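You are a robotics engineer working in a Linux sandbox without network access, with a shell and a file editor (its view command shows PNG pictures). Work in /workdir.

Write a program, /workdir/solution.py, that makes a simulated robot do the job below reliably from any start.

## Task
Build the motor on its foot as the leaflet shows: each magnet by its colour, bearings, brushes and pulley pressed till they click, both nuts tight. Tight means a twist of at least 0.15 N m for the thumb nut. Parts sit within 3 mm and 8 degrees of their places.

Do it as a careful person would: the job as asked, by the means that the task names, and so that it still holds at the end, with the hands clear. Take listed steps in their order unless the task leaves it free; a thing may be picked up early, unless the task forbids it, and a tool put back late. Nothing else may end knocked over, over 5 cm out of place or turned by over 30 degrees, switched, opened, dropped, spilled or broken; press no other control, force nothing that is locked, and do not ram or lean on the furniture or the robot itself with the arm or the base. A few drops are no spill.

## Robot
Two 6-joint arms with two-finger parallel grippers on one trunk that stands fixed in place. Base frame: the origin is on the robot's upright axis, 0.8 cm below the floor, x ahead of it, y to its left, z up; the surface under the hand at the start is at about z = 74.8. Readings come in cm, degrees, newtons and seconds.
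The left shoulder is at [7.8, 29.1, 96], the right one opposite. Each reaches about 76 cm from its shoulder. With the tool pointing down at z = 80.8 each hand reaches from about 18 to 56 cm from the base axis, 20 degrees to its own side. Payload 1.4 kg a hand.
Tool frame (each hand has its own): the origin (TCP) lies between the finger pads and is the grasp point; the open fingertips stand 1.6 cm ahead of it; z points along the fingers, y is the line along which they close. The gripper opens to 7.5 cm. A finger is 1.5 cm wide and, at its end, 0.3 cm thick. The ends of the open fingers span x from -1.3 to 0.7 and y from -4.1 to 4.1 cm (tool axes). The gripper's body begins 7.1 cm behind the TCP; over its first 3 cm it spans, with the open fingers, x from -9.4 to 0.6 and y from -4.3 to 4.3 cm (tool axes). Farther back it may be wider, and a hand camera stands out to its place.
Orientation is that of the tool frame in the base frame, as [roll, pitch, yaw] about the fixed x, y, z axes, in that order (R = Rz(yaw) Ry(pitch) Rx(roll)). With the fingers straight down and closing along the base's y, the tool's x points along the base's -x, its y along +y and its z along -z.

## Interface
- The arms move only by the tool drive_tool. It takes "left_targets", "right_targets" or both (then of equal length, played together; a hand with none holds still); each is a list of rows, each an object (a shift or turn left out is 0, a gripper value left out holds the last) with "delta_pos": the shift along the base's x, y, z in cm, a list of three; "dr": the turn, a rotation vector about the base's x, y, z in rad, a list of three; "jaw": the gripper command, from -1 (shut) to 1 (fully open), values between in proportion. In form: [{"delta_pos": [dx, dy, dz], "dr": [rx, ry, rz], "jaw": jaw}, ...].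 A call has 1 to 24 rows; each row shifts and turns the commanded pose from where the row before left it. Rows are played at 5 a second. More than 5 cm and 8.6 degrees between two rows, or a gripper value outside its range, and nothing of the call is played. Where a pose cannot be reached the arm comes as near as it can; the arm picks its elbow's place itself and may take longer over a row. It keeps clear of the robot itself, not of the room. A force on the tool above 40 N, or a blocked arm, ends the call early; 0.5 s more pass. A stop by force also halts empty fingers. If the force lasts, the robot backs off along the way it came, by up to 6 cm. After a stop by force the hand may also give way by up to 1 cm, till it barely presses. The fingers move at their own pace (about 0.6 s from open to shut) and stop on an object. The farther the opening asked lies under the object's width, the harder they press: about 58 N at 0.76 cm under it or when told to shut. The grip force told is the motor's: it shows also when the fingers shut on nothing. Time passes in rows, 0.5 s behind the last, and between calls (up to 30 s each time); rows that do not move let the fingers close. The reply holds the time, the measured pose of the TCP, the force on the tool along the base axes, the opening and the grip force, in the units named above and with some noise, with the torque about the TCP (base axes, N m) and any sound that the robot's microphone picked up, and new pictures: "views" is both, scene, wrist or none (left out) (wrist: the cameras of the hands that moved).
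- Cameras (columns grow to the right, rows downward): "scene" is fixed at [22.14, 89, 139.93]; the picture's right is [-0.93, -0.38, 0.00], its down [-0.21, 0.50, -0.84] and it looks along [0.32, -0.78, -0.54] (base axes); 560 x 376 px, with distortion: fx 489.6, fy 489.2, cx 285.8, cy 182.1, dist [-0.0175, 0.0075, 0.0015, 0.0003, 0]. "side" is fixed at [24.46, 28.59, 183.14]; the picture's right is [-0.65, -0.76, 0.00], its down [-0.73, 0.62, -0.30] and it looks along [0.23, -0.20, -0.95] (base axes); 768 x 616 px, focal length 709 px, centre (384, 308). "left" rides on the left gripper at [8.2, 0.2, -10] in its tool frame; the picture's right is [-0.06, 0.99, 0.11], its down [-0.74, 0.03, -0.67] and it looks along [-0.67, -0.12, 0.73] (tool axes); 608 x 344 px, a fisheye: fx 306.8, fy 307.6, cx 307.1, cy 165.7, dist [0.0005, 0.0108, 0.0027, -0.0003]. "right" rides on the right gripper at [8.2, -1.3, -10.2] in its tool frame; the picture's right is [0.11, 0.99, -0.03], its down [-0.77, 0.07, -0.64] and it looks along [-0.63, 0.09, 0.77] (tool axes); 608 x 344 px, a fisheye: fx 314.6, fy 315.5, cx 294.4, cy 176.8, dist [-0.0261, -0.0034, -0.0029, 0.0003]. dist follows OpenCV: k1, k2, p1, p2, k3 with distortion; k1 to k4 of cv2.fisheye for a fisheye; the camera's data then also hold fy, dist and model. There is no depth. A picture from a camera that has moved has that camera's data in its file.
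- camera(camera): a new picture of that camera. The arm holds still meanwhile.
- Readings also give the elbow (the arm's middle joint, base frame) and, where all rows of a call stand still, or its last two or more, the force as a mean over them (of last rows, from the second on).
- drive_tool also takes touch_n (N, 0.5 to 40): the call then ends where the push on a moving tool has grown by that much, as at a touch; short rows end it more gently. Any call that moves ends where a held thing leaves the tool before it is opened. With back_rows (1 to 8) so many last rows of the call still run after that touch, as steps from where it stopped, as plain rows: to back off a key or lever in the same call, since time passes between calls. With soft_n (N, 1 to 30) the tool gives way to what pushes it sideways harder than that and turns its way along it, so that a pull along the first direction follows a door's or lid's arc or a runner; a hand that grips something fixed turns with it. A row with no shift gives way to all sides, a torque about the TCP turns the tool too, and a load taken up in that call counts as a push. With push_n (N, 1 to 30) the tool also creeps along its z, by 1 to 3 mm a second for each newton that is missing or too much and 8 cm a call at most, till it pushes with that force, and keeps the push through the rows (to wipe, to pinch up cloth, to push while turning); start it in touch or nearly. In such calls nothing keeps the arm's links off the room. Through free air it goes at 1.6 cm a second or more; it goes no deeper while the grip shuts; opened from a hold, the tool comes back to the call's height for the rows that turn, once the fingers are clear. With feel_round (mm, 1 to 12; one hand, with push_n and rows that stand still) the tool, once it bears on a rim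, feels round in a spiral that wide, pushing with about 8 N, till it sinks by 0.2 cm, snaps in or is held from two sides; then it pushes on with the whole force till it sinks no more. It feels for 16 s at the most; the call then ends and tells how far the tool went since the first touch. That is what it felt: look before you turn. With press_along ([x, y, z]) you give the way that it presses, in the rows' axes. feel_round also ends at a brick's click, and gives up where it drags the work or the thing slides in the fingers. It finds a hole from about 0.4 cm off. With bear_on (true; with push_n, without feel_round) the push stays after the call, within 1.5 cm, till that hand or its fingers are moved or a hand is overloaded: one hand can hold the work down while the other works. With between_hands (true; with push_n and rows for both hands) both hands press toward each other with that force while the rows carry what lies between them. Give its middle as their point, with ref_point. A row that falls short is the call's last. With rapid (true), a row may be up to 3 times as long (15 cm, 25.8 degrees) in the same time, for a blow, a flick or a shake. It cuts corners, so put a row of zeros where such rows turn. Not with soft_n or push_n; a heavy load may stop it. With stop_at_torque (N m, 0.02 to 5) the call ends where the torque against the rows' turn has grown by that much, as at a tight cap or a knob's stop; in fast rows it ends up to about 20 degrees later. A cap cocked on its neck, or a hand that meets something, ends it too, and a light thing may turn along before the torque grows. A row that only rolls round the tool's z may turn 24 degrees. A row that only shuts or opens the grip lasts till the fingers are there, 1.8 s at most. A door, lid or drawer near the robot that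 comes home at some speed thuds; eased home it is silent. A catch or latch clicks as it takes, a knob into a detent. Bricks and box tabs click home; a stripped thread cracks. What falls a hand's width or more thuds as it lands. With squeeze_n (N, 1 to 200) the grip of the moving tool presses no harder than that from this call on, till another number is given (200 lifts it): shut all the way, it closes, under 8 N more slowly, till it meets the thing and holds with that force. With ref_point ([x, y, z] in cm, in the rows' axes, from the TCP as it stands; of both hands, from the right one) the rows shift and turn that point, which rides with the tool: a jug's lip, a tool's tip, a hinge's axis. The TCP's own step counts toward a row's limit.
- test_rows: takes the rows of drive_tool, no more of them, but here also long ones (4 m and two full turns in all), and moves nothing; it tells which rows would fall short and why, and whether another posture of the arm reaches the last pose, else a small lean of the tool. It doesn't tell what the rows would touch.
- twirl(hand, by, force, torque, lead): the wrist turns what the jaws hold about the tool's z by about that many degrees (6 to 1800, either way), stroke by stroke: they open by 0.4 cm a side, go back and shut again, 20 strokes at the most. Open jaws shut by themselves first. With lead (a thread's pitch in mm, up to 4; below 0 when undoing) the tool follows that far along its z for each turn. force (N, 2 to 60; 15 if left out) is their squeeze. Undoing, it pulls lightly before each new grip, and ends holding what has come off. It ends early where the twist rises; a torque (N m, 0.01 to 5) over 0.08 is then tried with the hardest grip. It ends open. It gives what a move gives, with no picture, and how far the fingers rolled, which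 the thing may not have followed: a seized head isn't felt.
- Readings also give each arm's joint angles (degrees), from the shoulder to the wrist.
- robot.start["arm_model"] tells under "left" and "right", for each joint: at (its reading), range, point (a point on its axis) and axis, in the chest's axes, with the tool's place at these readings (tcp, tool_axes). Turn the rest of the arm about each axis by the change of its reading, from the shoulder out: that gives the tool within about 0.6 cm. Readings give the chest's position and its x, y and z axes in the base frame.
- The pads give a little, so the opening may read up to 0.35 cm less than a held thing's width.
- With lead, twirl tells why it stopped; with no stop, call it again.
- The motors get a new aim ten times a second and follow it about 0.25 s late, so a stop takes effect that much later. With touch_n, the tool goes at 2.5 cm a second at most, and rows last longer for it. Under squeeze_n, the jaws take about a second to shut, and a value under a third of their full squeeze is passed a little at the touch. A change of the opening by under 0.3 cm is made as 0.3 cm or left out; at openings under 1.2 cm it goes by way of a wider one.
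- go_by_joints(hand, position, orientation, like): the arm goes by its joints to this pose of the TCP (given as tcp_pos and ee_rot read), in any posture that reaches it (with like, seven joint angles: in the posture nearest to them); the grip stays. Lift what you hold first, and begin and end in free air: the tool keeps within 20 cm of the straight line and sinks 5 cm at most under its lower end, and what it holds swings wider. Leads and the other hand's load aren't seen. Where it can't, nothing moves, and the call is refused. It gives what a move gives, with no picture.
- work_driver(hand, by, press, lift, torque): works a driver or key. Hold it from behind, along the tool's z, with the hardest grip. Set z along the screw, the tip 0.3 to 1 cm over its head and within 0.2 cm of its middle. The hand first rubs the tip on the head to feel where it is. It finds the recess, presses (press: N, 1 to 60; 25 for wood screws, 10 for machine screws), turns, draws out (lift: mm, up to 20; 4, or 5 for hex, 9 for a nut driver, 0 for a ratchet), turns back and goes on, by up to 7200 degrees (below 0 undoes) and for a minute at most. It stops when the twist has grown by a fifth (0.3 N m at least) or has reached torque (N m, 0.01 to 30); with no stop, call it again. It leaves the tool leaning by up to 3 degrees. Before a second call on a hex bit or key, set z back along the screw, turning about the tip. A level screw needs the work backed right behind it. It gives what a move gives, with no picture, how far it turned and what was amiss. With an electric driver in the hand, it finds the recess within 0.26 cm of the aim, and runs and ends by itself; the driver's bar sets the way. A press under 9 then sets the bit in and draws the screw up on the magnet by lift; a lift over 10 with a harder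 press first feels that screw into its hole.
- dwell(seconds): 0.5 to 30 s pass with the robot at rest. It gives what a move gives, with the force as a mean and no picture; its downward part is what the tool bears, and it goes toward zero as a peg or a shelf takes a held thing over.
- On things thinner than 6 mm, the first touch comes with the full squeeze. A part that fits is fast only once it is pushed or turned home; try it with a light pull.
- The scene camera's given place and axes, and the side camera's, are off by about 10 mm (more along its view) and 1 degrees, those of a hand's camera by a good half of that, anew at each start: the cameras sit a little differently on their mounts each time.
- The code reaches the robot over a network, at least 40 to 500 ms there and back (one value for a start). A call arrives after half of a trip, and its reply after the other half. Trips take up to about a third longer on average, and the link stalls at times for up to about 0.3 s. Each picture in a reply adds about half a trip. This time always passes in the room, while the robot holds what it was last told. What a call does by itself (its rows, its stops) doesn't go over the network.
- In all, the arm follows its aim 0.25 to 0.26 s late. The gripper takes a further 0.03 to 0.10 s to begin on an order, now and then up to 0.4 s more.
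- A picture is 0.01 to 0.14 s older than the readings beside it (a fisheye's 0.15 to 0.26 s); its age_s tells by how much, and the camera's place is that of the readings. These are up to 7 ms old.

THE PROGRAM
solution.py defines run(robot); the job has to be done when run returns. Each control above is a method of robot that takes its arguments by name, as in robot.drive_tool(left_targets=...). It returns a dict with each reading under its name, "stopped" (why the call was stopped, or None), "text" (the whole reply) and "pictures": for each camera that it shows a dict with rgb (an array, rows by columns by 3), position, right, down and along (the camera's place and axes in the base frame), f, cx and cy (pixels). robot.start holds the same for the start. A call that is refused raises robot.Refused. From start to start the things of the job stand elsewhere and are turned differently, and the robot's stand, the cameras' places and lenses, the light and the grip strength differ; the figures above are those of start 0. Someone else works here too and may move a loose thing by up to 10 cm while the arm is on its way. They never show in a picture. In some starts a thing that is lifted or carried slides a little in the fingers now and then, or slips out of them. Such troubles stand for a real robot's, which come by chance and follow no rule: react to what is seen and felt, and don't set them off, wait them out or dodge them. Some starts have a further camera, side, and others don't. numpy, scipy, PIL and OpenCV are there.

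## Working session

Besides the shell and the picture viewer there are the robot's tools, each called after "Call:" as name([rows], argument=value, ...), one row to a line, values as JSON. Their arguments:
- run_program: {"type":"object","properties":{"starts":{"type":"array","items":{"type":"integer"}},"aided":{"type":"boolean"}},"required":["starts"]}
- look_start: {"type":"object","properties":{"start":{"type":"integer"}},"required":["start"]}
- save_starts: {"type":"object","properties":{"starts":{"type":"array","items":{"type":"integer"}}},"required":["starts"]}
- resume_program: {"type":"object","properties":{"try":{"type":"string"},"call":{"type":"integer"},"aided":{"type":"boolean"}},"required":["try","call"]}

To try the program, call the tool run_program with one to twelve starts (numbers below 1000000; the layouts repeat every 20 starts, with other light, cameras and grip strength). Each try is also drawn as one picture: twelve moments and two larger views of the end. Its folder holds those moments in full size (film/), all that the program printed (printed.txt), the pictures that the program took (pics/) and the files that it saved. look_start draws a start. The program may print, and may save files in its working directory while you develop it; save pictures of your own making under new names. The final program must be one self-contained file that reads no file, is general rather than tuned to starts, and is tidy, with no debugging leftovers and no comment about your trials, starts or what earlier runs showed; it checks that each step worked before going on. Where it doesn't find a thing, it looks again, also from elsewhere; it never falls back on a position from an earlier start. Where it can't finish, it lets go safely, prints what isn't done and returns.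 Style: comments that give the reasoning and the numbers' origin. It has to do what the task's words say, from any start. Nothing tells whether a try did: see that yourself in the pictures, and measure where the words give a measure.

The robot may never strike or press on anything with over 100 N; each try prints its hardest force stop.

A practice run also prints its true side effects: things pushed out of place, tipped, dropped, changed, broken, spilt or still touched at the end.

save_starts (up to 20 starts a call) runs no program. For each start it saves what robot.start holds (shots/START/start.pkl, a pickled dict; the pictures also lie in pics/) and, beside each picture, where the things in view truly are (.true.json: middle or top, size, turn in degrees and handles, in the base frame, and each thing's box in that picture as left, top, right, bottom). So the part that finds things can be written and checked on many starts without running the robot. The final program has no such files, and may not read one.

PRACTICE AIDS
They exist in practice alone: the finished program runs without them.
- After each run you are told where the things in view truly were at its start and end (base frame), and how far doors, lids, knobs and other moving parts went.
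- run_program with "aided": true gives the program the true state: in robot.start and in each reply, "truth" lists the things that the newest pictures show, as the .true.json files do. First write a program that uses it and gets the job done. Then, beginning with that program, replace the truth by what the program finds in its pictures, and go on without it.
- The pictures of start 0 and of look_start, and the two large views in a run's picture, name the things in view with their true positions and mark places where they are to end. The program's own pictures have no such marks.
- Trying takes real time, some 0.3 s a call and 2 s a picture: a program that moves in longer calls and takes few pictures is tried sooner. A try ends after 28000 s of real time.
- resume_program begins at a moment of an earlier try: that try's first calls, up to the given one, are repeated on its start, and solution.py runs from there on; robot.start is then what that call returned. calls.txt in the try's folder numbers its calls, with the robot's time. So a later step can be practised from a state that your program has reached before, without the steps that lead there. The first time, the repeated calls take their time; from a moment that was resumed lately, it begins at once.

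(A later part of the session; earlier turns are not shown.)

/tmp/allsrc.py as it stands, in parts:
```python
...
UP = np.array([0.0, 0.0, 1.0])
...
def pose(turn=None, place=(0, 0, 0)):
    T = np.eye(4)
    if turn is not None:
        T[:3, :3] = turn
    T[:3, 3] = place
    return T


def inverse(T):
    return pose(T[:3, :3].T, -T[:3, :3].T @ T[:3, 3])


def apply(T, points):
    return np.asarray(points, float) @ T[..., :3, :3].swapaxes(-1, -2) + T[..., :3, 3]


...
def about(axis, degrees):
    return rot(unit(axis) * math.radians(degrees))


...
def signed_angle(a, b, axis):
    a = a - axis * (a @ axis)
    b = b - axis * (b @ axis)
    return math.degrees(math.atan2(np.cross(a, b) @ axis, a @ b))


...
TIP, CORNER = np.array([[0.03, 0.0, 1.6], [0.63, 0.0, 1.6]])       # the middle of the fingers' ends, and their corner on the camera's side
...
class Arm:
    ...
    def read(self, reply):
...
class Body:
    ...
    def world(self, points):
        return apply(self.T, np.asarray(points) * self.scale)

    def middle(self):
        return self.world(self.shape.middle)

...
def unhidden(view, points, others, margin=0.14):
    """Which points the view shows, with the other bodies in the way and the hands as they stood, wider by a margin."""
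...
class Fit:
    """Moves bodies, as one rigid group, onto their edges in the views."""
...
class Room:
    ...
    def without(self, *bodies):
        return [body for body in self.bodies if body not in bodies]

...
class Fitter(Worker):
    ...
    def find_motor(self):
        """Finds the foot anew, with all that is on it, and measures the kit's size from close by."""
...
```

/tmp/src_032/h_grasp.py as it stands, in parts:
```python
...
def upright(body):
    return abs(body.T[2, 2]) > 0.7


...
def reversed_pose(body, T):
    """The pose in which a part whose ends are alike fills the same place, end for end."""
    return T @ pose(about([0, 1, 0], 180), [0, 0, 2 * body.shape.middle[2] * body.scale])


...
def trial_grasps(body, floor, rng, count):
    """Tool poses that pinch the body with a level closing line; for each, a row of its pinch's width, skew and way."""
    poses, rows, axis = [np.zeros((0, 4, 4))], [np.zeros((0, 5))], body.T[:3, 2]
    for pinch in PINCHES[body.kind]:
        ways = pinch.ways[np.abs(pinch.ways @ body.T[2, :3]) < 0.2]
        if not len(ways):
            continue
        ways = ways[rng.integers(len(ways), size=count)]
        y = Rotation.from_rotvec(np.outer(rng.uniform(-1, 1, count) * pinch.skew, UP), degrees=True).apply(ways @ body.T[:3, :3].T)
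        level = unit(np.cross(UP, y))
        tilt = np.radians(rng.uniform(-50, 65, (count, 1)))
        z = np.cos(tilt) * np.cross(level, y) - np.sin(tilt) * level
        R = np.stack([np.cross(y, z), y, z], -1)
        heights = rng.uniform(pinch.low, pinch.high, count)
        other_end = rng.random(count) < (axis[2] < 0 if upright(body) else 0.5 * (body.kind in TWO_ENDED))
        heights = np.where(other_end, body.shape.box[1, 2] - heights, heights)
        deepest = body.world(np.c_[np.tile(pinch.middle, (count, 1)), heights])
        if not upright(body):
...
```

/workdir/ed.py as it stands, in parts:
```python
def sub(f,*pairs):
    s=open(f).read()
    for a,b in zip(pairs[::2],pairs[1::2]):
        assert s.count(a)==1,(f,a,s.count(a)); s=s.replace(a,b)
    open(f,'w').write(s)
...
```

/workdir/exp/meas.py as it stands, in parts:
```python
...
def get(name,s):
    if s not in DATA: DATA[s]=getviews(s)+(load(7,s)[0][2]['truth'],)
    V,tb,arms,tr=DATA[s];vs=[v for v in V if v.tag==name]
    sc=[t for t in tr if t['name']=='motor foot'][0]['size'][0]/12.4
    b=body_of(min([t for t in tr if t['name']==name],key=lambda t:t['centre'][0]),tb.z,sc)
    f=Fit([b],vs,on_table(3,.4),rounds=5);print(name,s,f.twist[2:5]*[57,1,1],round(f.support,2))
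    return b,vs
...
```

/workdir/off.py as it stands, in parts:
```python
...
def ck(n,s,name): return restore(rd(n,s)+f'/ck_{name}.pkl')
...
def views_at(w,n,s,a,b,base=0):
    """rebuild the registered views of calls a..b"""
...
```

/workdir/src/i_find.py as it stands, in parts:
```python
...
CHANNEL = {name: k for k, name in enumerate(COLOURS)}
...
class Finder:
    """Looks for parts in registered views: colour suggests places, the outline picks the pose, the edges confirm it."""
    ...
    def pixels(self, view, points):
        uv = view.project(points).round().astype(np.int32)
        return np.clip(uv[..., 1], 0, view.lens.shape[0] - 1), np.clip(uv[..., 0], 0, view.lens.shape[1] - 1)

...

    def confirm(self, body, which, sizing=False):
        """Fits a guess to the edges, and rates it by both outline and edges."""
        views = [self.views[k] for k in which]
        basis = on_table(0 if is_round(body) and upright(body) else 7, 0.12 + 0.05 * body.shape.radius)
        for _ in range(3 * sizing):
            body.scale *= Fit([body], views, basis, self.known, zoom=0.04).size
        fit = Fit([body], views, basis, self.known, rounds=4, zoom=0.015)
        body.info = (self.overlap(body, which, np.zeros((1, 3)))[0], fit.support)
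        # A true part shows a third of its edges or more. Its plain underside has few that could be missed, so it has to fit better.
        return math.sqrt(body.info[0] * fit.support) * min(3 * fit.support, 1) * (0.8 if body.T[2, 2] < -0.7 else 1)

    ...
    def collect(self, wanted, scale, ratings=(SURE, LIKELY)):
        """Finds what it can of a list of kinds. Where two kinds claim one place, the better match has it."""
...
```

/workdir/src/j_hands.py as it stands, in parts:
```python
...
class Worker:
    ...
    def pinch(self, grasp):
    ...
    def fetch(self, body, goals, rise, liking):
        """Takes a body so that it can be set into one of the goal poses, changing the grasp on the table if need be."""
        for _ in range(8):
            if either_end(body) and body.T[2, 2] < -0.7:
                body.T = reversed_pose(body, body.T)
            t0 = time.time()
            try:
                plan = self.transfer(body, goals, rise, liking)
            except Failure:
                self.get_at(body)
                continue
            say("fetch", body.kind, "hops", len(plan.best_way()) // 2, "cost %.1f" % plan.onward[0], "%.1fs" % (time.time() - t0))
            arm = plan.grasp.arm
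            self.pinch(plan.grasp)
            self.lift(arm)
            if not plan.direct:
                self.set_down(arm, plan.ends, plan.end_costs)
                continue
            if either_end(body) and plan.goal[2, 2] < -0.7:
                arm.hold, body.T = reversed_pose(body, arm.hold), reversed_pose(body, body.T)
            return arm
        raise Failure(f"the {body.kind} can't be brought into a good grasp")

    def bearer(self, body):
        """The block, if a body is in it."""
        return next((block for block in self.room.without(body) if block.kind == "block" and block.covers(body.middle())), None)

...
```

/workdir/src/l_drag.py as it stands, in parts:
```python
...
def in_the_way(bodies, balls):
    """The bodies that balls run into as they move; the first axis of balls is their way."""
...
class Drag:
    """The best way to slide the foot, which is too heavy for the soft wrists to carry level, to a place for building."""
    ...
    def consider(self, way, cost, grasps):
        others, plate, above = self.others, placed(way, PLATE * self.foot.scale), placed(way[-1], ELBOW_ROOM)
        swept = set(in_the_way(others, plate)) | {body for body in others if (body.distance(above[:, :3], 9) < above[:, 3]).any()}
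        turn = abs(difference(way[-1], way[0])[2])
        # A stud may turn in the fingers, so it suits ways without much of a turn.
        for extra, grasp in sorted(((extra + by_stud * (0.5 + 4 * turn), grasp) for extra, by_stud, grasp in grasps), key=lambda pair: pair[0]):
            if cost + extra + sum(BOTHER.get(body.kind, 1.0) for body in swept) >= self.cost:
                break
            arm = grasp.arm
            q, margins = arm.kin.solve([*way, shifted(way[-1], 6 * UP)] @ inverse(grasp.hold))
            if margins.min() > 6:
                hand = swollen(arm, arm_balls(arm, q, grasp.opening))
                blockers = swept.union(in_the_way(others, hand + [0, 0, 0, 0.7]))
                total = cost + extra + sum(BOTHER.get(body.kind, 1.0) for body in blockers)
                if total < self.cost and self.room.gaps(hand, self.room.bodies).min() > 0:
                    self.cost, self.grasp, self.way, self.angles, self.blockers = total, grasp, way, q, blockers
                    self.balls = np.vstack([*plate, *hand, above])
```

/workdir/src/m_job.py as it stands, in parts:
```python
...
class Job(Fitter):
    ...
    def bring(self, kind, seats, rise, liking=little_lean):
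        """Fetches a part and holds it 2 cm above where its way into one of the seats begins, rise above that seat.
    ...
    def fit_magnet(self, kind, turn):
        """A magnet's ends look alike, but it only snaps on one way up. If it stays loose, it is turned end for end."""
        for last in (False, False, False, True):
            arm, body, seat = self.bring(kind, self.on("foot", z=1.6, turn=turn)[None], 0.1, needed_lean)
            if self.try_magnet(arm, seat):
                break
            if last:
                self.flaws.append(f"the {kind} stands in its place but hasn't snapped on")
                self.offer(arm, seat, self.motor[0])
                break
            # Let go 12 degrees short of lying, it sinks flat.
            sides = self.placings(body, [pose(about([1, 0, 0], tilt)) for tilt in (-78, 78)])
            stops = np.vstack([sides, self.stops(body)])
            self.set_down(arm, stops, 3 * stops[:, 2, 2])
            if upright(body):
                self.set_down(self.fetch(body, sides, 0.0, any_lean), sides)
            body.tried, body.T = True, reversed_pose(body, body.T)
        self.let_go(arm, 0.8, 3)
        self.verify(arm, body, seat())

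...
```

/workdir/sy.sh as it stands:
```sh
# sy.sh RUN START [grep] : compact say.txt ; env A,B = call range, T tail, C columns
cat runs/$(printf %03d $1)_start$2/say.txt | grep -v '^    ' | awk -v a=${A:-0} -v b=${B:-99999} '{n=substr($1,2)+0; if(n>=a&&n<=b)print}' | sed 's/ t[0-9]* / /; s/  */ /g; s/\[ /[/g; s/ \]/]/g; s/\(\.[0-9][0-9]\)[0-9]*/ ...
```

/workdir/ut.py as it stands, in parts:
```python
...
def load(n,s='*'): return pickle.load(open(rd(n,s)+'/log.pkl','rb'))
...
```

Call:
run_program(starts=[73,24,25,26,28,59,49,51,74], aided=true)

```text
start 73: the program ran to its end; ended at 3556 s after 1839 calls; force stops 0; side effects: none; picture: runs/034_start73/film.png
truly, at the start (base frame, cm): motor foot middle [58.5, 15.2, 79.4], turned -10.0 degrees; copper armature middle [51.4, -25.7, 80.1], turned -125.0 degrees; brass spacer middle [37.5, -6.5, 75.2], turned 127.0 degrees; steel motor can middle [39.1, 37.3, 77.8], turned -111.0 degrees; end shield middle [49.8, 37.1, 75.5], turned -66.0 degrees; cooling fan middle [34.7, 49.7, 75.8], turned -88.0 degrees; ball bearing middle [40.1, 13.1, 75.2], turned -13.0 degrees; red magnet middle [60.8, 30.2, 75.6], turned -31.0 degrees; blue magnet middle [39.0, 56.8, 75.6], turned 9.0 degrees; ball bearing middle [42.9, -11.0, 75.2], turned 59.0 degrees; yellow carbon brush middle [63.7, 3.0, 75.8], turned 172.0 degrees; yellow carbon brush middle [68.1, -10.0, 75.2], turned -28.0 degrees; thumb nut middle [50.7, -6.1, 75.5], turned -105.0 degrees; thumb nut middle [61.8, -18.1, 75.5], turned -91.0 degrees; black pulley middle [41.3, 26.5, 75.5], turned -95.0 degrees
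truly, at the end (base frame, cm): motor foot middle [36.9, 4.3, 79.4], turned 0.0 degrees; copper armature middle [36.9, 4.2, 81.8], turned -72.0 degrees; brass spacer middle [36.8, 4.2, 81.9], turned -113.0 degrees; steel motor can middle [36.8, 4.2, 79.4], turned -121.0 degrees; end shield middle [36.9, 4.2, 83.0], turned 0.0 degrees; cooling fan middle [36.9, 4.2, 84.9], turned -170.0 degrees; ball bearing middle [36.9, 4.3, 76.9], turned -79.0 degrees; red magnet middle [36.8, 2.6, 78.5], turned 1.0 degrees; blue magnet middle [36.9, 5.9, 78.5], turned 0.0 degrees; ball bearing middle [36.9, 4.2, 83.5], turned 48.0 degrees; yellow carbon brush middle [36.9, 2.3, 83.0], turned -179.0 degrees; yellow carbon brush middle [36.9, 6.1, 83.0], turned 0.0 degrees; thumb nut middle [40.6, 4.2, 83.8], turned 166.0 degrees; thumb nut middle [33.1, 4.3, 83.8], turned -125.0 degrees; black pulley middle [36.9, 4.2, 86.6], turned -175.0 degrees
clicks 7 []

start 24: the program ran to its end; ended at 3604 s after 2221 calls; force stops 0; side effects: none; picture: runs/034_start24/film.png
truly, at the start (base frame, cm): motor foot middle [52.2, 15.8, 79.1], turned -85.0 degrees; copper armature middle [49.4, 3.0, 79.8], turned -55.0 degrees; brass spacer middle [32.4, -14.0, 74.6], turned 146.0 degrees; steel motor can middle [57.6, 38.3, 77.4], turned 117.0 degrees; end shield middle [61.7, 27.4, 74.9], turned -114.0 degrees; cooling fan middle [36.5, 39.9, 75.2], turned -42.0 degrees; ball bearing middle [35.0, 0.8, 74.6], turned -107.0 degrees; red magnet middle [47.5, -15.5, 75.0], turned 43.0 degrees; blue magnet middle [43.3, 33.3, 75.0], turned 100.0 degrees; ball bearing middle [47.9, -9.5, 74.6], turned -115.0 degrees; yellow carbon brush middle [62.6, 10.8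, 74.6], turned 75.0 degrees; yellow carbon brush middle [60.7, -11.9, 76.5], turned 106.0 degrees; thumb nut middle [34.7, -6.2, 74.9], turned 67.0 degrees; thumb nut middle [45.4, 50.8, 74.9], turned 44.0 degrees; black pulley middle [38.9, 13.4, 74.9], turned 160.0 degrees; parts block middle [59.0, -7.1, 75.4], turned -71.0 degrees
truly, at the end (base frame, cm): motor foot middle [32.5, 8.3, 79.1], turned -7.0 degrees; copper armature middle [32.5, 8.2, 81.7], turned -89.0 degrees; steel motor can middle [32.5, 8.3, 79.0], turned 37.0 degrees; end shield middle [32.5, 8.2, 82.9], turned 173.0 degrees; cooling fan middle [32.5, 8.2, 84.9], turned -84.0 degrees; ball bearing middle [32.5, 8.3, 76.4], turned -18.0 degrees; red magnet middle [32.3, 6.5, 78.1], turned -9.0 degrees; ball bearing middle [32.5, 8.2, 83.5], turned -69.0 degrees; yellow carbon brush middle [32.3, 6.2, 82.9], turned 174.0 degrees; yellow carbon brush middle [32.7, 10.2, 82.9], turned -8.0 degrees; thumb nut middle [36.5, 7.8, 83.7], turned 107.0 degrees; thumb nut middle [28.5, 8.8, 83.7], turned -149.0 degrees; black pulley middle [32.5, 8.2, 86.7], turned -156.0 degrees
Trouble: the blue magnet slipped out.
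Trouble: the pulley isn't where it was.
clicks 7 []

start 25: the program ran to its end; ended at 4219 s after 2351 calls; force stops 0; side effects: none; picture: runs/034_start25/film.png
truly, at the start (base frame, cm): motor foot middle [57.8, -8.0, 78.2], turned -93.0 degrees; copper armature middle [64.2, 2.3, 78.8], turned 172.0 degrees; brass spacer middle [45.9, -7.4, 74.1], turned -150.0 degrees; steel motor can middle [51.2, 18.9, 76.6], turned 160.0 degrees; end shield middle [36.4, 10.1, 74.3], turned -24.0 degrees; cooling fan middle [40.2, -4.7, 74.7], turned 163.0 degrees; ball bearing middle [47.5, -11.7, 74.1], turned -97.0 degrees; red magnet middle [69.1, 11.4, 74.4], turned -85.0 degrees; blue magnet middle [58.3, 38.4, 74.4], turned 65.0 degrees; ball bearing middle [50.1, -17.8, 74.1], turned 143.0 degrees; yellow carbon brush middle [65.1, -20.7, 74.1], turned -56.0 degrees; yellow carbon brush middle [68.7, -26.3, 74.1], turned 73.0 degrees; thumb nut middle [52.5, 29.2, 74.3], turned -46.0 degrees; thumb nut middle [51.9, -39.7, 74.3], turned -62.0 degrees; black pulley middle [54.8, -35.1, 74.4], turned -80.0 degrees; parts block middle [53.8, -23.3, 74.9], turned -138.0 degrees
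truly, at the end (base frame, cm): motor foot middle [36.0, 0.0, 78.2], turned 165.0 degrees; copper armature middle [36.0, 0.0, 80.5], turned -24.0 degrees; brass spacer middle [36.0, 0.0, 80.6], turned 136.0 degrees; steel motor can middle [36.0, 0.0, 78.1], turned 116.0 degrees; end shield middle [36.0, 0.0, 81.6], turned -16.0 degrees; cooling fan middle [36.0, 0.0, 83.5], turned 114.0 degrees; ball bearing middle [36.0, 0.0, 82.2], turned -72.0 degrees; red magnet middle [36.4, 1.5, 77.3], turned 164.0 degrees; blue magnet middle [35.6, -1.6, 77.3], turned 165.0 degrees; ball bearing middle [36.0, 0.0, 75.7], turned 106.0 degrees; yellow carbon brush middle [35.5, -1.7, 81.6], turned 165.0 degrees; yellow carbon brush middle [36.5, 1.8, 81.6], turned -16.0 degrees; thumb nut middle [32.5, 0.9, 82.4], turned -173.0 degrees; thumb nut middle [39.5, -1.0, 82.4], turned 138.0 degrees; black pulley middle [36.0, 0.0, 85.1], turned -32.0 degrees; parts block middle [53.8, -23.3, 74.9], turned -138.0 degrees
Trouble: the blue magnet isn't where it was.
Trouble: the blue magnet didn't stay where it was set down.
Trouble: the armature isn't held as it was taken.
Trouble: the fingers missed the brush.
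clicks 7 []

start 26: the program ran to its end; ended at 3251 s after 1993 calls; force stops 0; side effects: none; picture: runs/034_start26/film.png
truly, at the start (base frame, cm): motor foot middle [50.8, 13.2, 78.0], turned -122.0 degrees; copper armature middle [66.9, 5.4, 78.7], turned 155.0 degrees; brass spacer middle [54.2, 29.8, 73.5], turned 173.0 degrees; steel motor can middle [65.0, 15.2, 76.3], turned 98.0 degrees; end shield middle [54.3, 45.3, 73.8], turned -133.0 degrees; cooling fan middle [33.8, 35.7, 74.1], turned -73.0 degrees; ball bearing middle [38.7, 4.2, 73.5], turned 58.0 degrees; red magnet middle [45.4, 27.5, 73.9], turned -107.0 degrees; blue magnet middle [60.1, 31.2, 73.9], turned -129.0 degrees; ball bearing middle [27.1, -0.2, 73.5], turned 63.0 degrees; yellow carbon brush middle [65.6, -11.3, 73.5], turned -22.0 degrees; yellow carbon brush middle [63.6, -19.4, 73.5], turned 126.0 degrees; thumb nut middle [54.0, -25.1, 73.8], turned 58.0 degrees; thumb nut middle [57.4, -30.2, 73.8], turned -13.0 degrees; black pulley middle [29.8, 45.0, 73.9], turned 160.0 degrees; parts block middle [58.2, -7.5, 74.4], turned 84.0 degrees
truly, at the end (base frame, cm): motor foot middle [37.3, 0.9, 78.0], turned -172.0 degrees; copper armature middle [37.3, 0.9, 80.5], turned 176.0 degrees; brass spacer middle [37.3, 0.9, 80.5], turned 158.0 degrees; steel motor can middle [37.3, 0.9, 77.9], turned 66.0 degrees; end shield middle [37.3, 1.0, 81.7], turned -172.0 degrees; cooling fan middle [37.3, 1.0, 83.7], turned -171.0 degrees; ball bearing middle [37.3, 1.0, 82.3], turned 50.0 degrees; red magnet middle [37.1, 2.6, 77.0], turned -169.0 degrees; blue magnet middle [37.6, -0.8, 77.0], turned -171.0 degrees; ball bearing middle [37.3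, 0.9, 75.3], turned 47.0 degrees; yellow carbon brush middle [37.0, 2.9, 81.7], turned 7.0 degrees; yellow carbon brush middle [37.5, -1.0, 81.7], turned -171.0 degrees; thumb nut middle [33.4, 0.3, 82.5], turned 104.0 degrees; thumb nut middle [41.3, 1.5, 82.5], turned -50.0 degrees; black pulley middle [37.3, 0.9, 85.5], turned -170.0 degrees
Trouble: the blue magnet can't be set down as it is held.
clicks 7 []

start 28: the program ran to its end; ended at 3607 s after 2323 calls; force stops 0; side effects: none; picture: runs/034_start28/film.png
truly, at the start (base frame, cm): motor foot middle [56.9, -5.8, 79.5], turned -126.0 degrees; copper armature middle [45.3, -15.1, 80.2], turned 80.0 degrees; brass spacer middle [53.3, 8.7, 75.1], turned -103.0 degrees; steel motor can middle [40.8, 31.7, 77.8], turned -108.0 degrees; end shield middle [45.1, 14.8, 75.3], turned -83.0 degrees; cooling fan middle [52.3, -40.3, 75.7], turned -138.0 degrees; ball bearing middle [52.0, -20.2, 75.1], turned -180.0 degrees; red magnet middle [60.8, 36.4, 75.4], turned 126.0 degrees; blue magnet middle [59.3, 24.5, 75.4], turned 37.0 degrees; ball bearing middle [32.3, -14.7, 75.1], turned -75.0 degrees; yellow carbon brush middle [55.0, -33.0, 75.1], turned -138.0 degrees; yellow carbon brush middle [66.9, -34.8, 75.1], turned 140.0 degrees; thumb nut middle [50.5, -27.1, 75.3], turned 113.0 degrees; thumb nut middle [64.2, 7.5, 75.3], turned 138.0 degrees; black pulley middle [40.9, 3.9, 75.4], turned 54.0 degrees
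truly, at the end (base frame, cm): motor foot middle [36.0, -0.7, 79.5], turned 180.0 degrees; copper armature middle [36.0, -0.6, 82.0], turned 129.0 degrees; brass spacer middle [36.0, -0.7, 82.1], turned -102.0 degrees; steel motor can middle [36.0, -0.6, 79.4], turned -170.0 degrees; end shield middle [36.0, -0.6, 83.2], turned -1.0 degrees; cooling fan middle [36.0, -0.7, 85.2], turned -5.0 degrees; ball bearing middle [36.0, -0.6, 83.8], turned -67.0 degrees; red magnet middle [36.0, 1.1, 78.5], turned -180.0 degrees; blue magnet middle [36.0, -2.4, 78.5], turned 179.0 degrees; ball bearing middle [36.0, -0.7, 76.8], turned -76.0 degrees; yellow carbon brush middle [35.9, -2.6, 83.2], turned 179.0 degrees; yellow carbon brush middle [36.0, 1.4, 83.2], turned -2.0 degrees; thumb nut middle [32.1, -0.6, 84.0], turned -153.0 degrees; thumb nut middle [40.0, -0.7, 84.0], turned -150.0 degrees; black pulley middle [36.0, -0.6, 87.0], turned 41.0 degrees; parts block middle [63.3, -22.9, 75.9], turned -86.0 degrees
Trouble: the fingers missed the red magnet.
Trouble: the blue magnet didn't stay where it was set down.
clicks 7 []

start 59: the program ran to its end; ended at 4617 s after 2534 calls; force stops 0; side effects: none; picture: runs/034_start59/film.png
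truly, at the start (base frame, cm): motor foot middle [57.2, -7.1, 78.3], turned -121.0 degrees; copper armature middle [52.9, -47.3, 79.0], turned -30.0 degrees; brass spacer middle [49.4, -34.0, 73.9], turned 119.0 degrees; steel motor can middle [59.7, 38.6, 76.6], turned 146.0 degrees; end shield middle [54.8, 16.4, 74.2], turned -55.0 degrees; cooling fan middle [37.5, -34.6, 74.5], turned 138.0 degrees; ball bearing middle [47.2, -17.6, 73.9], turned -5.0 degrees; red magnet middle [38.8, 36.8, 74.3], turned 10.0 degrees; blue magnet middle [65.0, 18.0, 74.3], turned 102.0 degrees; ball bearing middle [34.5, -28.4, 73.9], turned -33.0 degrees; yellow carbon brush middle [49.6, -3.6, 73.9], turned 12.0 degrees; yellow carbon brush middle [54.8, -35.3, 75.8], turned 93.0 degrees; thumb nut middle [46.0, -28.9, 74.2], turned -95.0 degrees; thumb nut middle [74.7, 9.3, 74.2], turned 119.0 degrees; black pulley middle [45.2, 7.6, 74.2], turned 44.0 degrees; parts block middle [55.0, -30.4, 74.7], turned -92.0 degrees
truly, at the end (base frame, cm): motor foot middle [36.6, -3.9, 78.3], turned -171.0 degrees; copper armature middle [36.6, -3.9, 80.7], turned 167.0 degrees; brass spacer middle [36.6, -3.9, 80.8], turned 148.0 degrees; steel motor can middle [36.6, -4.0, 78.2], turned 92.0 degrees; end shield middle [36.6, -3.9, 81.9], turned 9.0 degrees; cooling fan middle [36.6, -3.9, 83.9], turned -134.0 degrees; ball bearing middle [36.6, -3.9, 75.6], turned 43.0 degrees; red magnet middle [36.4, -2.3, 77.3], turned -172.0 degrees; blue magnet middle [36.9, -5.6, 77.3], turned -171.0 degrees; ball bearing middle [36.6, -3.9, 82.5], turned 44.0 degrees; yellow carbon brush middle [36.3, -2.0, 81.9], turned 7.0 degrees; yellow carbon brush middle [36.9, -5.8, 81.9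], turned -172.0 degrees; thumb nut middle [32.8, -4.5, 82.7], turned 34.0 degrees; thumb nut middle [40.4, -3.3, 82.7], turned 159.0 degrees; black pulley middle [36.6, -3.9, 85.6], turned 22.0 degrees; parts block middle [52.7, -30.8, 74.7], turned -63.0 degrees
Trouble: the blue magnet didn't stay where it was set down.
Trouble: the fingers missed the blue magnet.
clicks 7 []

start 49: the program ran to its end; ended at 3121 s after 1860 calls; force stops 0; side effects: none; picture: runs/034_start49/film.png
truly, at the start (base frame, cm): motor foot middle [57.9, -2.9, 79.4], turned -100.0 degrees; copper armature middle [37.4, -7.2, 80.0], turned 142.0 degrees; brass spacer middle [49.2, -2.0, 75.3], turned 154.0 degrees; steel motor can middle [62.1, 23.7, 77.8], turned -85.0 degrees; end shield middle [57.8, 11.6, 75.5], turned 100.0 degrees; cooling fan middle [30.7, 15.3, 75.9], turned -73.0 degrees; ball bearing middle [48.0, -16.7, 75.3], turned 92.0 degrees; red magnet middle [47.0, 6.8, 75.6], turned -148.0 degrees; blue magnet middle [67.0, 6.5, 75.6], turned 111.0 degrees; ball bearing middle [42.4, -23.0, 75.3], turned 51.0 degrees; yellow carbon brush middle [57.5, -23.0, 75.3], turned -110.0 degrees; yellow carbon brush middle [70.5, -19.0, 75.3], turned -34.0 degrees; thumb nut middle [46.6, -32.6, 75.5], turned 143.0 degrees; thumb nut middle [51.2, -31.3, 75.5], turned 46.0 degrees; black pulley middle [50.6, 19.4, 75.6], turned -134.0 degrees; scrap tray middle [54.4, 69.1, 76.1], turned -86.0 degrees
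truly, at the end (base frame, cm): motor foot middle [34.1, 5.7, 79.4], turned -24.0 degrees; copper armature middle [34.1, 5.6, 81.7], turned 168.0 degrees; brass spacer middle [34.1, 5.7, 81.8], turned -162.0 degrees; steel motor can middle [34.1, 5.6, 79.3], turned -122.0 degrees; end shield middle [34.1, 5.6, 82.9], turned 156.0 degrees; cooling fan middle [34.1, 5.6, 84.7], turned 169.0 degrees; ball bearing middle [34.1, 5.7, 76.9], turned 1.0 degrees; red magnet middle [33.4, 4.2, 78.5], turned -23.0 degrees; blue magnet middle [34.7, 7.1, 78.5], turned -25.0 degrees; ball bearing middle [34.1, 5.6, 83.4], turned 55.0 degrees; yellow carbon brush middle [33.3, 3.9, 82.8], turned 157.0 degrees; yellow carbon brush middle [34.8, 7.3, 82.8], turned -24.0 degrees; thumb nut middle [37.4, 4.2, 83.6], turned 24.0 degrees; thumb nut middle [30.8, 7.2, 83.6], turned 58.0 degrees; black pulley middle [34.1, 5.6, 86.3], turned 131.0 degrees; parts block middle [64.0, -20.5, 76.1], turned -86.0 degrees
Trouble: no fan is found.
Trouble: no fan is found.
clicks 7 []

start 51: the program ran to its end; ended at 4039 s after 2664 calls; force stops 0; side effects: none; picture: runs/034_start51/film.png
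truly, at the start (base frame, cm): motor foot middle [49.1, 15.6, 78.2], turned -1.0 degrees; copper armature middle [35.1, -1.8, 78.9], turned -85.0 degrees; brass spacer middle [42.6, 3.3, 73.7], turned 43.0 degrees; steel motor can middle [51.4, 37.3, 76.5], turned -136.0 degrees; end shield middle [45.3, 55.7, 73.9], turned 138.0 degrees; cooling fan middle [35.7, -8.3, 74.3], turned -71.0 degrees; ball bearing middle [48.8, -10.8, 73.7], turned -155.0 degrees; red magnet middle [35.6, 17.7, 74.0], turned -124.0 degrees; blue magnet middle [41.6, 30.2, 74.0], turned 42.0 degrees; ball bearing middle [45.7, -19.9, 73.7], turned -93.0 degrees; yellow carbon brush middle [65.1, 3.1, 73.7], turned 70.0 degrees; yellow carbon brush middle [55.5, -9.9, 73.7], turned -12.0 degrees; thumb nut middle [32.5, 35.1, 73.9], turned 135.0 degrees; thumb nut middle [41.7, -22.2, 73.9], turned -179.0 degrees; black pulley middle [29.2, 24.2, 74.0], turned -80.0 degrees
truly, at the end (base frame, cm): motor foot middle [35.6, 12.2, 78.2], turned -19.0 degrees; copper armature middle [35.6, 12.1, 80.8], turned -143.0 degrees; brass spacer middle [35.6, 12.2, 80.9], turned 14.0 degrees; steel motor can middle [35.5, 12.2, 78.2], turned 135.0 degrees; end shield middle [35.5, 12.1, 82.1], turned 160.0 degrees; cooling fan middle [35.6, 12.1, 84.1], turned -141.0 degrees; ball bearing middle [35.6, 12.2, 75.5], turned -104.0 degrees; red magnet middle [35.0, 10.5, 77.2], turned -19.0 degrees; blue magnet middle [36.2, 13.8, 77.2], turned -19.0 degrees; ball bearing middle [35.5, 12.1, 82.7], turned -36.0 degrees; yellow carbon brush middle [36.2, 14.0, 82.1], turned -20.0 degrees; yellow carbon brush middle [34.9, 10.2, 82.1], turned 160.0 degrees; thumb nut middle [39.4, 10.8, 82.9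], turned -132.0 degrees; thumb nut middle [31.8, 13.5, 82.9], turned -79.0 degrees; black pulley middle [35.6, 12.1, 85.9], turned -164.0 degrees
Trouble: the armature doesn't go in.
clicks 7 []

start 74: the program ran to its end; ended at 4370 s after 2877 calls; force stops 0; side effects: none; picture: runs/034_start74/film.png
truly, at the start (base frame, cm): motor foot middle [57.8, 1.3, 79.6], turned -43.0 degrees; copper armature middle [29.1, -2.3, 80.3], turned -129.0 degrees; brass spacer middle [63.5, -8.0, 75.0], turned -136.0 degrees; steel motor can middle [62.5, 40.3, 77.8], turned 32.0 degrees; end shield middle [32.9, 12.1, 75.2], turned 106.0 degrees; cooling fan middle [59.9, 15.6, 75.6], turned 109.0 degrees; ball bearing middle [37.5, -2.5, 75.0], turned -152.0 degrees; red magnet middle [49.3, 20.1, 75.3], turned -32.0 degrees; blue magnet middle [58.3, 24.5, 75.3], turned 162.0 degrees; ball bearing middle [51.2, -25.0, 75.0], turned 7.0 degrees; yellow carbon brush middle [60.8, -11.8, 75.0], turned 75.0 degrees; yellow carbon brush middle [51.9, -9.5, 75.6], turned -119.0 degrees; thumb nut middle [42.8, 30.6, 75.2], turned -119.0 degrees; thumb nut middle [39.4, -7.2, 75.2], turned 129.0 degrees; black pulley middle [40.8, -20.8, 75.3], turned -24.0 degrees; parts block middle [51.3, -13.3, 75.8], turned -96.0 degrees
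truly, at the end (base frame, cm): motor foot middle [38.4, 9.3, 79.6], turned -12.0 degrees; copper armature middle [38.4, 9.3, 82.2], turned -61.0 degrees; brass spacer middle [38.4, 9.3, 82.3], turned -61.0 degrees; steel motor can middle [38.4, 9.3, 79.5], turned -10.0 degrees; end shield middle [38.4, 9.3, 83.5], turned 167.0 degrees; cooling fan middle [38.4, 9.3, 85.6], turned 90.0 degrees; ball bearing middle [38.4, 9.3, 76.8], turned -145.0 degrees; red magnet middle [39.8, 15.3, 76.1], turned -12.0 degrees; blue magnet middle [38.0, 7.5, 78.6], turned -10.0 degrees; ball bearing middle [38.4, 9.3, 84.1], turned 86.0 degrees; yellow carbon brush middle [38.8, 11.3, 83.5], turned -12.0 degrees; yellow carbon brush middle [37.9, 7.3, 83.5], turned 168.0 degrees; thumb nut middle [42.5, 8.4, 84.4], turned -161.0 degrees; thumb nut middle [34.4, 10.2, 84.4], turned -145.0 degrees; black pulley middle [38.4, 9.3, 87.5], turned -54.0 degrees; parts block middle [49.0, -13.7, 75.8], turned -80.0 degrees
Trouble: the spacer isn't where it was.
clicks 5 ["the red magnet stands in its place but hasn't snapped on", "the blue magnet stands in its place but hasn't snapped on"]
```

```bash
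cd /workdir; T=400 C=125 sh sy.sh 34 74 'magnet at|CHECK|=====|FAIL|TEXT|motor at|moved \[[^]]*\] sup [.0-9]* [.0-9]* |drag|rests.*gnet' | sed -n '1,/===== 8/p' | head -75
```

```text
#0 ===== 0 finding the parts
#43 CHECKPOINT 00
#43 ===== 1 placing the foot
#43 drag 12.2 [51.86 7.44] [38. 9.] -0 w .5 ['shield'] 26s
#79 dragged [8.7 -2.4 -4.] [2.08 -3.05 .26 1.87 1.13 .27]
#92 motor at [38.81 7.35] -41 sup .53 size 1.05 1.00 <foot [38.6 7.5] y-41 t0 [74.5 84.7]>
#92 drag 5.8 [38.36 8.27] [38. 9.] -0 w 3.8 [] 9s
#113 dragged [.2 -1.8 -6.4] [-.98 -1.66 -.87 .71 -.5 .09]
#126 motor at [38.48 8.52] 168 sup .51 size 1.06 .99 <foot [38.3 8.7] y-12 t0 [74.5 84.7]>
#126 drag 5.5 [38.21 8.79] [38. 9.] 180 w 3.8 [] 2s
#126 CHECKPOINT 01
#126 ===== 2 the lower bearing
#182 TEXT ['heard: snap'] ['heard']
#184 CHECKPOINT 02
#184 ===== 3 the red magnet
#210 rests [-. .07 .01 .] sup .43 <gnet [49.3 36.0] y-2 t90 [74.5 76.1]>
#242 rests [.01 .02 -.17 .01] sup .57 <gnet [49.4 35.9] y-180 t0 [74.5 79.2]>
#281 magnet at [-.09 .05 -.03] [.03 .37 -1.85] <gnet [38.6 10.6] y167 t1 [76.2 81.0]>
#283 magnet at [-.07 .02 -.03] [-.13 .33 -2.2]
#291 magnet at [-.14 .05 .01] [.42 1.32 -.3] <gnet [38.6 10.5] y169 t2 [76.2 81.1]>
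#293 magnet at [-.13 .03 .01] [.11 1.49 -.62]
#304 rests [-. .04 .17 .] sup .45 <gnet [49.5 26.3] y-13 t0 [74.5 79.2]>
#325 rests [-.01 .19 -.02 .03] sup .57 <gnet [49.6 36.1] y59 t90 [74.5 76.1]>
#344 rests [-. -.01 -.01 .02] sup .60 <gnet [49.6 26.2] y-61 t90 [74.5 76.1]>
#384 magnet at [-.17 -.14 -.1] [-.14 1.11 .67] <gnet [38.6 10.4] y-11 t179 [76.2 81.0]>
#386 magnet at [-.16 -.29 -.12] [-.8 1. .52]
#411 magnet at [-.2 -.14 .05] [-.5 .53 -.87] <gnet [38.5 10.5] y-12 t178 [76.2 81.0]>
#413 magnet at [-.23 -.34 .03] [-1.67 .85 -.7]
#421 magnet at [-.03 -.18 .1] [-.99 .86 .09] <gnet [38.7 10.4] y-11 t179 [76.2 81.0]>
#423 magnet at [-.1 -.3 .08] [-2. .84 -.03]
#436 rests [.01 .19 .09 .02] sup .61 <gnet [49.4 26.2] y-120 t90 [74.5 76.1]>
#453 rests [-.01 -.02 .1 .] sup .54 <gnet [49.5 26.1] y120 t90 [74.5 76.1]>
#492 magnet at [-.1 -.11 .09] [-.59 .61 -.74] <gnet [38.6 10.4] y169 t2 [76.2 81.0]>
#494 magnet at [-.09 -.3 .07] [-1.59 .56 -.75]
#517 magnet at [-.16 -.03 .12] [.13 1.52 -.18] <gnet [38.6 10.5] y169 t2 [76.2 81.1]>
#519 magnet at [-.13 -.17 .1] [-.94 1.59 -.05]
#530 rests [.01 .18 -.01 .03] sup .54 <gnet [49.6 35.9] y60 t90 [74.5 76.1]>
#547 rests [. .08 .02 .02] sup .59 <gnet [49.7 26.0] y-60 t90 [74.5 76.1]>
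#578 magnet at [-.16 -.16 .07] [.25 .95 -.35] <gnet [38.6 10.4] y-11 t177 [76.2 81.1]>
#580 magnet at [-.18 -.37 .05] [-.68 1.09 -.38]
#612 magnet at [-.17 -.16 .05] [-.64 .58 -.67] <gnet [38.5 10.4] y-11 t178 [76.2 81.0]>
#614 magnet at [-.18 -.32 .05] [-1.39 .76 -.57]
#629 magnet at [-.1 -.14 .01] [-.08 1.39 .11] <gnet [38.6 10.4] y-11 t178 [76.2 81.1]>
#631 magnet at [-.16 -.22 -.01] [-.73 1.27 -.07]
#655 magnet at [-.2 -.05 .1] [1.26 1.19 .9] <gnet [38.5 10.4] y-10 t178 [76.2 81.1]>
#657 magnet at [-.22 -.15 .09] [.42 1.31 .99]
#674 CHECK red magnet [-.12 -.65 .45 -.02 -.08 .07] sup .55 187 <gnet [38.6 10.5] y-11 t180 [76.2 80.9]>
#674 CHECKPOINT 03
#674 ===== 4 the blue magnet
#692 rests [-.01 .09 -.12 .01] sup .52 <gnet [49.6 22.0] y-138 t90 [74.5 76.1]>
#720 rests [-.01 -.13 -.11 -.01] sup .49 <gnet [49.4 35.9] y179 t0 [74.5 79.2]>
#767 magnet at [-.08 .06 .04] [.85 1.69 -.91] <gnet [37.9 6.9] y167 t2 [76.2 81.1]>
#769 magnet at [-.08 .1 .04] [1.15 1.92 -1.67]
#790 magnet at [-.14 .08 -.] [.46 .79 -.78] <gnet [37.8 6.9] y167 t1 [76.2 81.0]>
#792 magnet at [-.12 .12 .01] [.77 1.03 -1.43]
#802 rests [.01 -.05 .15 .] sup .46 <gnet [49.4 36.2] y-163 t0 [74.5 79.2]>
#820 rests [-.01 -.06 -.01 .01] sup .42 <gnet [49.3 35.9] y60 t90 [74.5 76.1]>
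#844 rests [-.01 -. -.07 .01] sup .52 <gnet [49.3 22.1] y-61 t90 [74.5 76.1]>
#869 rests [.01 .03 .18 -.] sup .58 <gnet [49.6 22.2] y0 t180 [74.5 79.2]>
#914 magnet at [-.13 .06 -.02] [-.02 1.09 -1.49] <gnet [37.9 6.9] y-13 t179 [76.2 81.0]>
#916 magnet at [-.12 .08 -.02] [.04 1.16 -2.44]
#961 magnet at [-.12 .08 -.12] [.69 .92 .58] <gnet [37.9 7.0] y-12 t178 [76.2 81.0]>
#963 magnet at [-.1 .11 -.11] [.76 .96 -.33]
#973 rests [. .05 .09 .01] sup .51 <gnet [49.2 36.2] y18 t180 [74.5 79.2]>
#1004 rests [-. .04 .11 .01] sup .50 <gnet [49.6 36.0] y-120 t90 [74.5 76.1]>
#1027 rests [. . -.06 .01] sup .52 <gnet [49.6 22.0] y119 t90 [74.5 76.1]>
#1062 magnet at [.13 -.7 .15] [-4.77 3.37 .63] <gnet [38.2 6.3] y168 t5 [76.2 81.2]>
#1064 magnet at [.15 -.8 .15] [-5.96 3.24 .27]
#1080 magnet at [.13 .2 .04] [-1.22 .12 .3] <gnet [38.0 7.0] y168 t2 [76.2 81.0]>
#1082 magnet at [.13 .18 .04] [-1.94 -. .01]
#1098 magnet at [.28 -.04 .04] [-.57 -.09 -.12] <gnet [38.2 6.8] y168 t1 [76.2 80.9]>
#1100 magnet at [.28 -.06 .03] [-1.27 .06 -.1]
#1113 rests [.01 -.04 .15 -.01] sup .41 <gnet [50.7 36.3] y90 t90 [74.5 76.1]>
#1153 rests [-.01 .03 -.06 .02] sup .53 <gnet [49.5 22.1] y-60 t90 [74.5 76.1]>
#1177 rests [-.01 -.02 .19 .01] sup .60 <gnet [49.6 22.3] y0 t180 [74.5 79.2]>
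```

```bash
cd /workdir && grep -n '"foot": Shape' -A8 src/d_shapes.py | cut -c1-200; grep -n "^def unhidden" -A3 src/f_fit.py | cut -c1-200; grep -n "^def sample" -A5 src/*.py | cut -c1-200; C=170 sh sy.sh 34 59 'rake|anew block' | head -8; C=170 sh sy.sh 34 74 'rake|anew block|scoop' | head -8
```

```text
111:    "foot": Shape(
112-        Prism("dark", 0, 0.3, oblong(9.0, 5.0)), Prism("dark", 0.3, 1.18, oblong(12.34, 8.34)),
113-        Prism("red", 1.18, 1.2, oblong(4.08, 0.82, 0, -3.54)), Prism("blue", 1.18, 1.2, oblong(4.08, 0.82, 0, 3.54)),
114-        Prism("light", 1.18, 1.53, circle(2.9)), Prism("light", 1.53, 2.17, circle(1.77), circle(1.29)),
115-        Prism("light", 1.53, 2.17, sector(1.7, 2.59, 0, 26)), Prism("light", 1.53, 2.17, sector(1.7, 2.59, 180, 26)),
116-        Prism("steel", 1.18, 9.55, circle(0.23, STUD)), Prism("steel", 1.18, 9.55, circle(0.23, -STUD))),
117-    "bearing": Shape(Prism("steel", 0, 0.8, circle(1.19), circle(0.44)), Prism("orange", -0.01, 0.81, circle(1.0), circle(0.64))),
118-    "red magnet": Shape(Prism("red", 0, 4.4, sector(1.97, 2.55, 90, 58))),
119-    "blue magnet": Shape(Prism("blue", 0, 4.4, sector(1.97, 2.55, 90, 58))),
79:def unhidden(view, points, others, margin=0.14):
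80-    """Which points the view shows, with the other bodies in the way and the hands as they stood, wider by a margin."""
81-    eye = view.T[:3, 3]
82-    seen = sample(view.lens.lit, view.project(points), cv2.INTER_NEAREST) > 0
src/b_view.py:5:def sample(image, uv, method=cv2.INTER_LINEAR):
src/b_view.py-6-    """Bilinear samples of an image at any array of pixel positions."""
src/b_view.py-7-    flat = np.ascontiguousarray(uv, np.float32).reshape(-1, 2)
src/b_view.py-8-    count = len(flat)
src/b_view.py-9-    flat = np.pad(flat, ((0, -count % 512 if count else 512), (0, 0))).reshape(-1, 512, 2)
src/b_view.py-10-    out = cv2.remap(image, flat, None, method, borderMode=cv2.BORDER_REPLICATE)
#1940 rake [-7.19 2.14 -.] nut left -.54 [12.31 83.89 41.56 -6.62 87.09 77.99] [1.64 -.48 .79] < nut [32.8 -4.5] y-125 t0 [82.2 83.5]> < nut [74.6 9.3] y120 t0 [73.5 74.8
#1944 raked [-5.58 1.57 .57]
#1720 scoop right -4 24 square -.99 offset -.41 [-3.63 .24 1.]
#1745 scoop right 4 24 square -.96 offset -.19 [-3.71 .42 1.]
```

```bash
cd /workdir && export OMP_NUM_THREADS=1; cat > exp/moves.py <<'E'
# when did things that aren't ours move?  python3 exp/moves.py RUNGLOB
import sys,glob,pickle,numpy as np
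OURS=('motor','armature','spacer','shield','fan','bearing','magnet','brush','nut','pulley')
for d in sorted(glob.glob(f'/workdir/runs/{sys.argv[1]}_start*')):
    try: L=pickle.load(open(d+'/log.pkl','rb'))
    except Exception: continue
    last={};out=[]
    for j,(n,k,o) in enumerate(L):
        for t in o.get('truth') or []:
            if any(x in t['name'] for x in OURS) or 'yaw' not in t: continue
            p=np.r_[t['centre'][:2],t['yaw']]
            if t['name'] in last:
                e=p-last[t['name']][1];e[2]=(e[2]+180)%360-180
                if np.hypot(*e[:2])>.5 or abs(e[2])>3: out.append('%s #%d-%d %.1fcm %.0fdeg'%(t['name'][-5:],last[t['name']][0],j,np.hypot(*e[:2]),e[2]))
            last[t['name']]=(j,p)
    if out: print(d.split('/')[-1],'|'.join(out[:6]))
E
python3 exp/moves.py '03[0-4]' | head -20
```

```text
034_start59 block #1337-1338 2.3cm 30deg
034_start74 block #76-77 2.3cm 16deg
```

```bash
cd /workdir && A=1318 B=1350 C=130 T=14 sh sy.sh 34 59; echo; A=44 B=80 C=130 T=12 sh sy.sh 34 74; sed -n '1337,1339p' runs/034_start59/calls.txt | cut -c1-110; sed -n '76,78p' runs/034_start74/calls.txt | cut -c1-110
```

```text
#1337 refit [-.1 -.04 -.31] err [.16 -.08 -.22] [-.14 -.02 -.06]
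#1339 width 1.06 1.16 skew 1 moved [.03 .12 -.1 -.15] sup .51
#1347 weight .1 hold change [.16 2.4 -.2 -.07 .02 .29] sup .53 81 [.91 .41 .57 .16 .34 .13]
#1347 vague .08
#1349 weight .1 hold change [-.34 -4.1 -.21 -.03 .01 .08] sup .44 110 [.84 .4 .57 .16 .32 .14]
#1349 vague .05

#46 pick shield left lean 9 open 7.5 [. . .07 -.] sup .56
#53 refit [-.01 .01 -.01] err [.14 -.04 -.13] [-.04 .01 .02]
#55 width 6.05 6.14 skew 0 moved [-. .11 . -.] sup .49
#58 weight 1.0 hold change [.32 -.53 -.26 -.01 -.01 .] sup .52 376 [.23 .18 .12 .8 .52 .92]
#61 down [.43 .85 -.17 -.42 .1 .01]
#64 rests [. .09 .07 .] sup .58 <ield [37.5 24.3] y166 t0 [74.5 75.9]>
#67 pick foot left lean 29 open 1.7 [-. -.03 .04 .] sup .52
#74 refit [-.01 -.02 -.01] err [.02 -.01 -.14] [-.04 .03 -.05]
#76 width .46 .51 skew 0 moved [-.01 -.02 -.01 -.01] sup .45
#79 dragged [8.7 -2.4 -4.] [2.08 -3.05 .26 1.87 1.13 .27]
1337 2422.7 s drive_tool
1338 2424.2 s drive_tool
1339 2424.5 s camera
76 152.9 s camera
77 158.6 s drive_tool
78 164.0 s drive_tool
```

```bash
cd /workdir && export OMP_NUM_THREADS=1; cat > t_.py <<'E'
from ed import *
sub('src/i_find.py','''        fit = Fit([body], views, basis, self.known, rounds=4, zoom=0.015)
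''','''        fit = Fit([body], views, basis, self.known, rounds=4, zoom=0.015)
        if body.kind == "foot" and self.marks(body) < 0:
            body.T = body.T @ pose(about(UP, 180))
''','''    def confirm(self, body, which, sizing=False):''','''    def marks(self, foot):
        """Only its red and blue marks tell the foot's sides apart: this is below 0 if the views show them the other way round."""
        points, votes = foot.world([[x, y, 1.25] for y in (-3.54, 3.54) for x in (-1.3, 0, 1.3)]), 0.0
        for view, maps in zip(self.views, self.maps):
            red, blue = (maps[CHANNEL[colour]][self.pixels(view, points)].astype(float) for colour in ("red", "blue"))
            votes += (red - blue) * unhidden(view, points, self.known) @ np.repeat([1, -1], 3)
        return votes

    def confirm(self, body, which, sizing=False):''')
sub('src/h_grasp.py','''        y = Rotation.from_rotvec(np.outer(rng.uniform(-1, 1, count) * pinch.skew, UP), degrees=True).apply(ways @ body.T[:3, :3].T)
''','''        # What stands may stand in a slot, and mustn't be turned.
        skews = rng.uniform(-1, 1, count) * pinch.skew * (not upright(body))
        y = Rotation.from_rotvec(np.outer(skews, UP), degrees=True).apply(ways @ body.T[:3, :3].T)
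''')
sub('src/j_hands.py','''                body.T = reversed_pose(body, body.T)
            t0 = time.time()
''','''                body.T = reversed_pose(body, body.T)
            block = self.bearer(body)
            if body.kind == "brush" and body.T[2, 2] > 0.7 and block:
                body.T = pose(block.T[:3, :3], body.T[:3, 3])      # its slot tells how it is turned better than its small cap does
            t0 = time.time()
''')
sub('src/l_drag.py','''        for extra, grasp in sorted(((extra + by_stud * (0.5 + 4 * turn), grasp) for extra, by_stud, grasp in grasps), key=lambda pair: pair[0]):
''','''        rated = [(extra + by_stud * (0.5 + 4 * turn), by_stud, grasp) for extra, by_stud, grasp in grasps]
        for extra, by_stud, grasp in sorted(rated, key=lambda row: row[0]):
''','''                blockers = swept.union(in_the_way(others, hand + [0, 0, 0, 0.7]))
''','''                tips = apply(way @ inverse(grasp.hold), TIP)
                unturned = plate[0] + np.c_[tips - tips[0], np.zeros(len(way))][:, None] if by_stud else plate
                blockers = swept.union(in_the_way(others, hand + [0, 0, 0, 0.7]), in_the_way(others, unturned) if by_stud else ())
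''','np.vstack([*plate, *hand, above])','np.vstack([*plate, *unturned, *hand, above])')
sub('src/m_job.py','''        for last in (False, False, False, True):
            arm, body, seat = self.bring(kind''','''        for trial in range(4):
            if trial == 2:
                self.find_motor()
            arm, body, seat = self.bring(kind''','''            if last:
                self.flaws''','''            if trial == 3:
                self.flaws''')
E
python3 t_.py; cat > t_.py <<'E'
exec(open('/workdir/off.py').read())
w=ck(34,59,'09')
print([(b.kind,b.middle()[:2],round(signed_angle(np.eye(3)[0],b.T[:3,0],UP))) for b in w.room.bodies if b.kind in('brush','block')])
w=ck(34,74,'01');V=views_at(w,34,74,114,126)
f=Finder(w.room,V,w.room.without(*w.motor),w.motor[0].T[:3,3])
b=f.collect(['foot'],w.scale)[0];print('foot',signed_angle(np.eye(3)[0],b.T[:3,0],UP),f.marks(b))
w=ck(34,74,'00');t=time.time()
d=Drag(w.room,w.arms,w.motor,3,w.rng);print(d.cost,d.way[[0,5,-1],:2,3].tolist(),signed_angle(np.eye(3)[0],d.way[-1][:3,0],UP),[b.kind for b in d.blockers],d.grasp.width,time.time()-t)
E
timeout 550 python3 t_.py 2>&1 | sed 's/\(\.[0-9]\)[0-9]*/\1/g' | tail -8
```

```text
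[('block', array([ 55.0, -30.2 ]), -92), ('brush', array([ 41.4, -22.1]), -138), ('brush', array([ 54.8, -35.2]), 110)]
foot -11.7 28.0
13.1 [[58.0, 1.0], [51.8, 7.4], [38.0, 9.0]] -6.0e-15 ['bearing', 'shield'] 0.5 5.5
```

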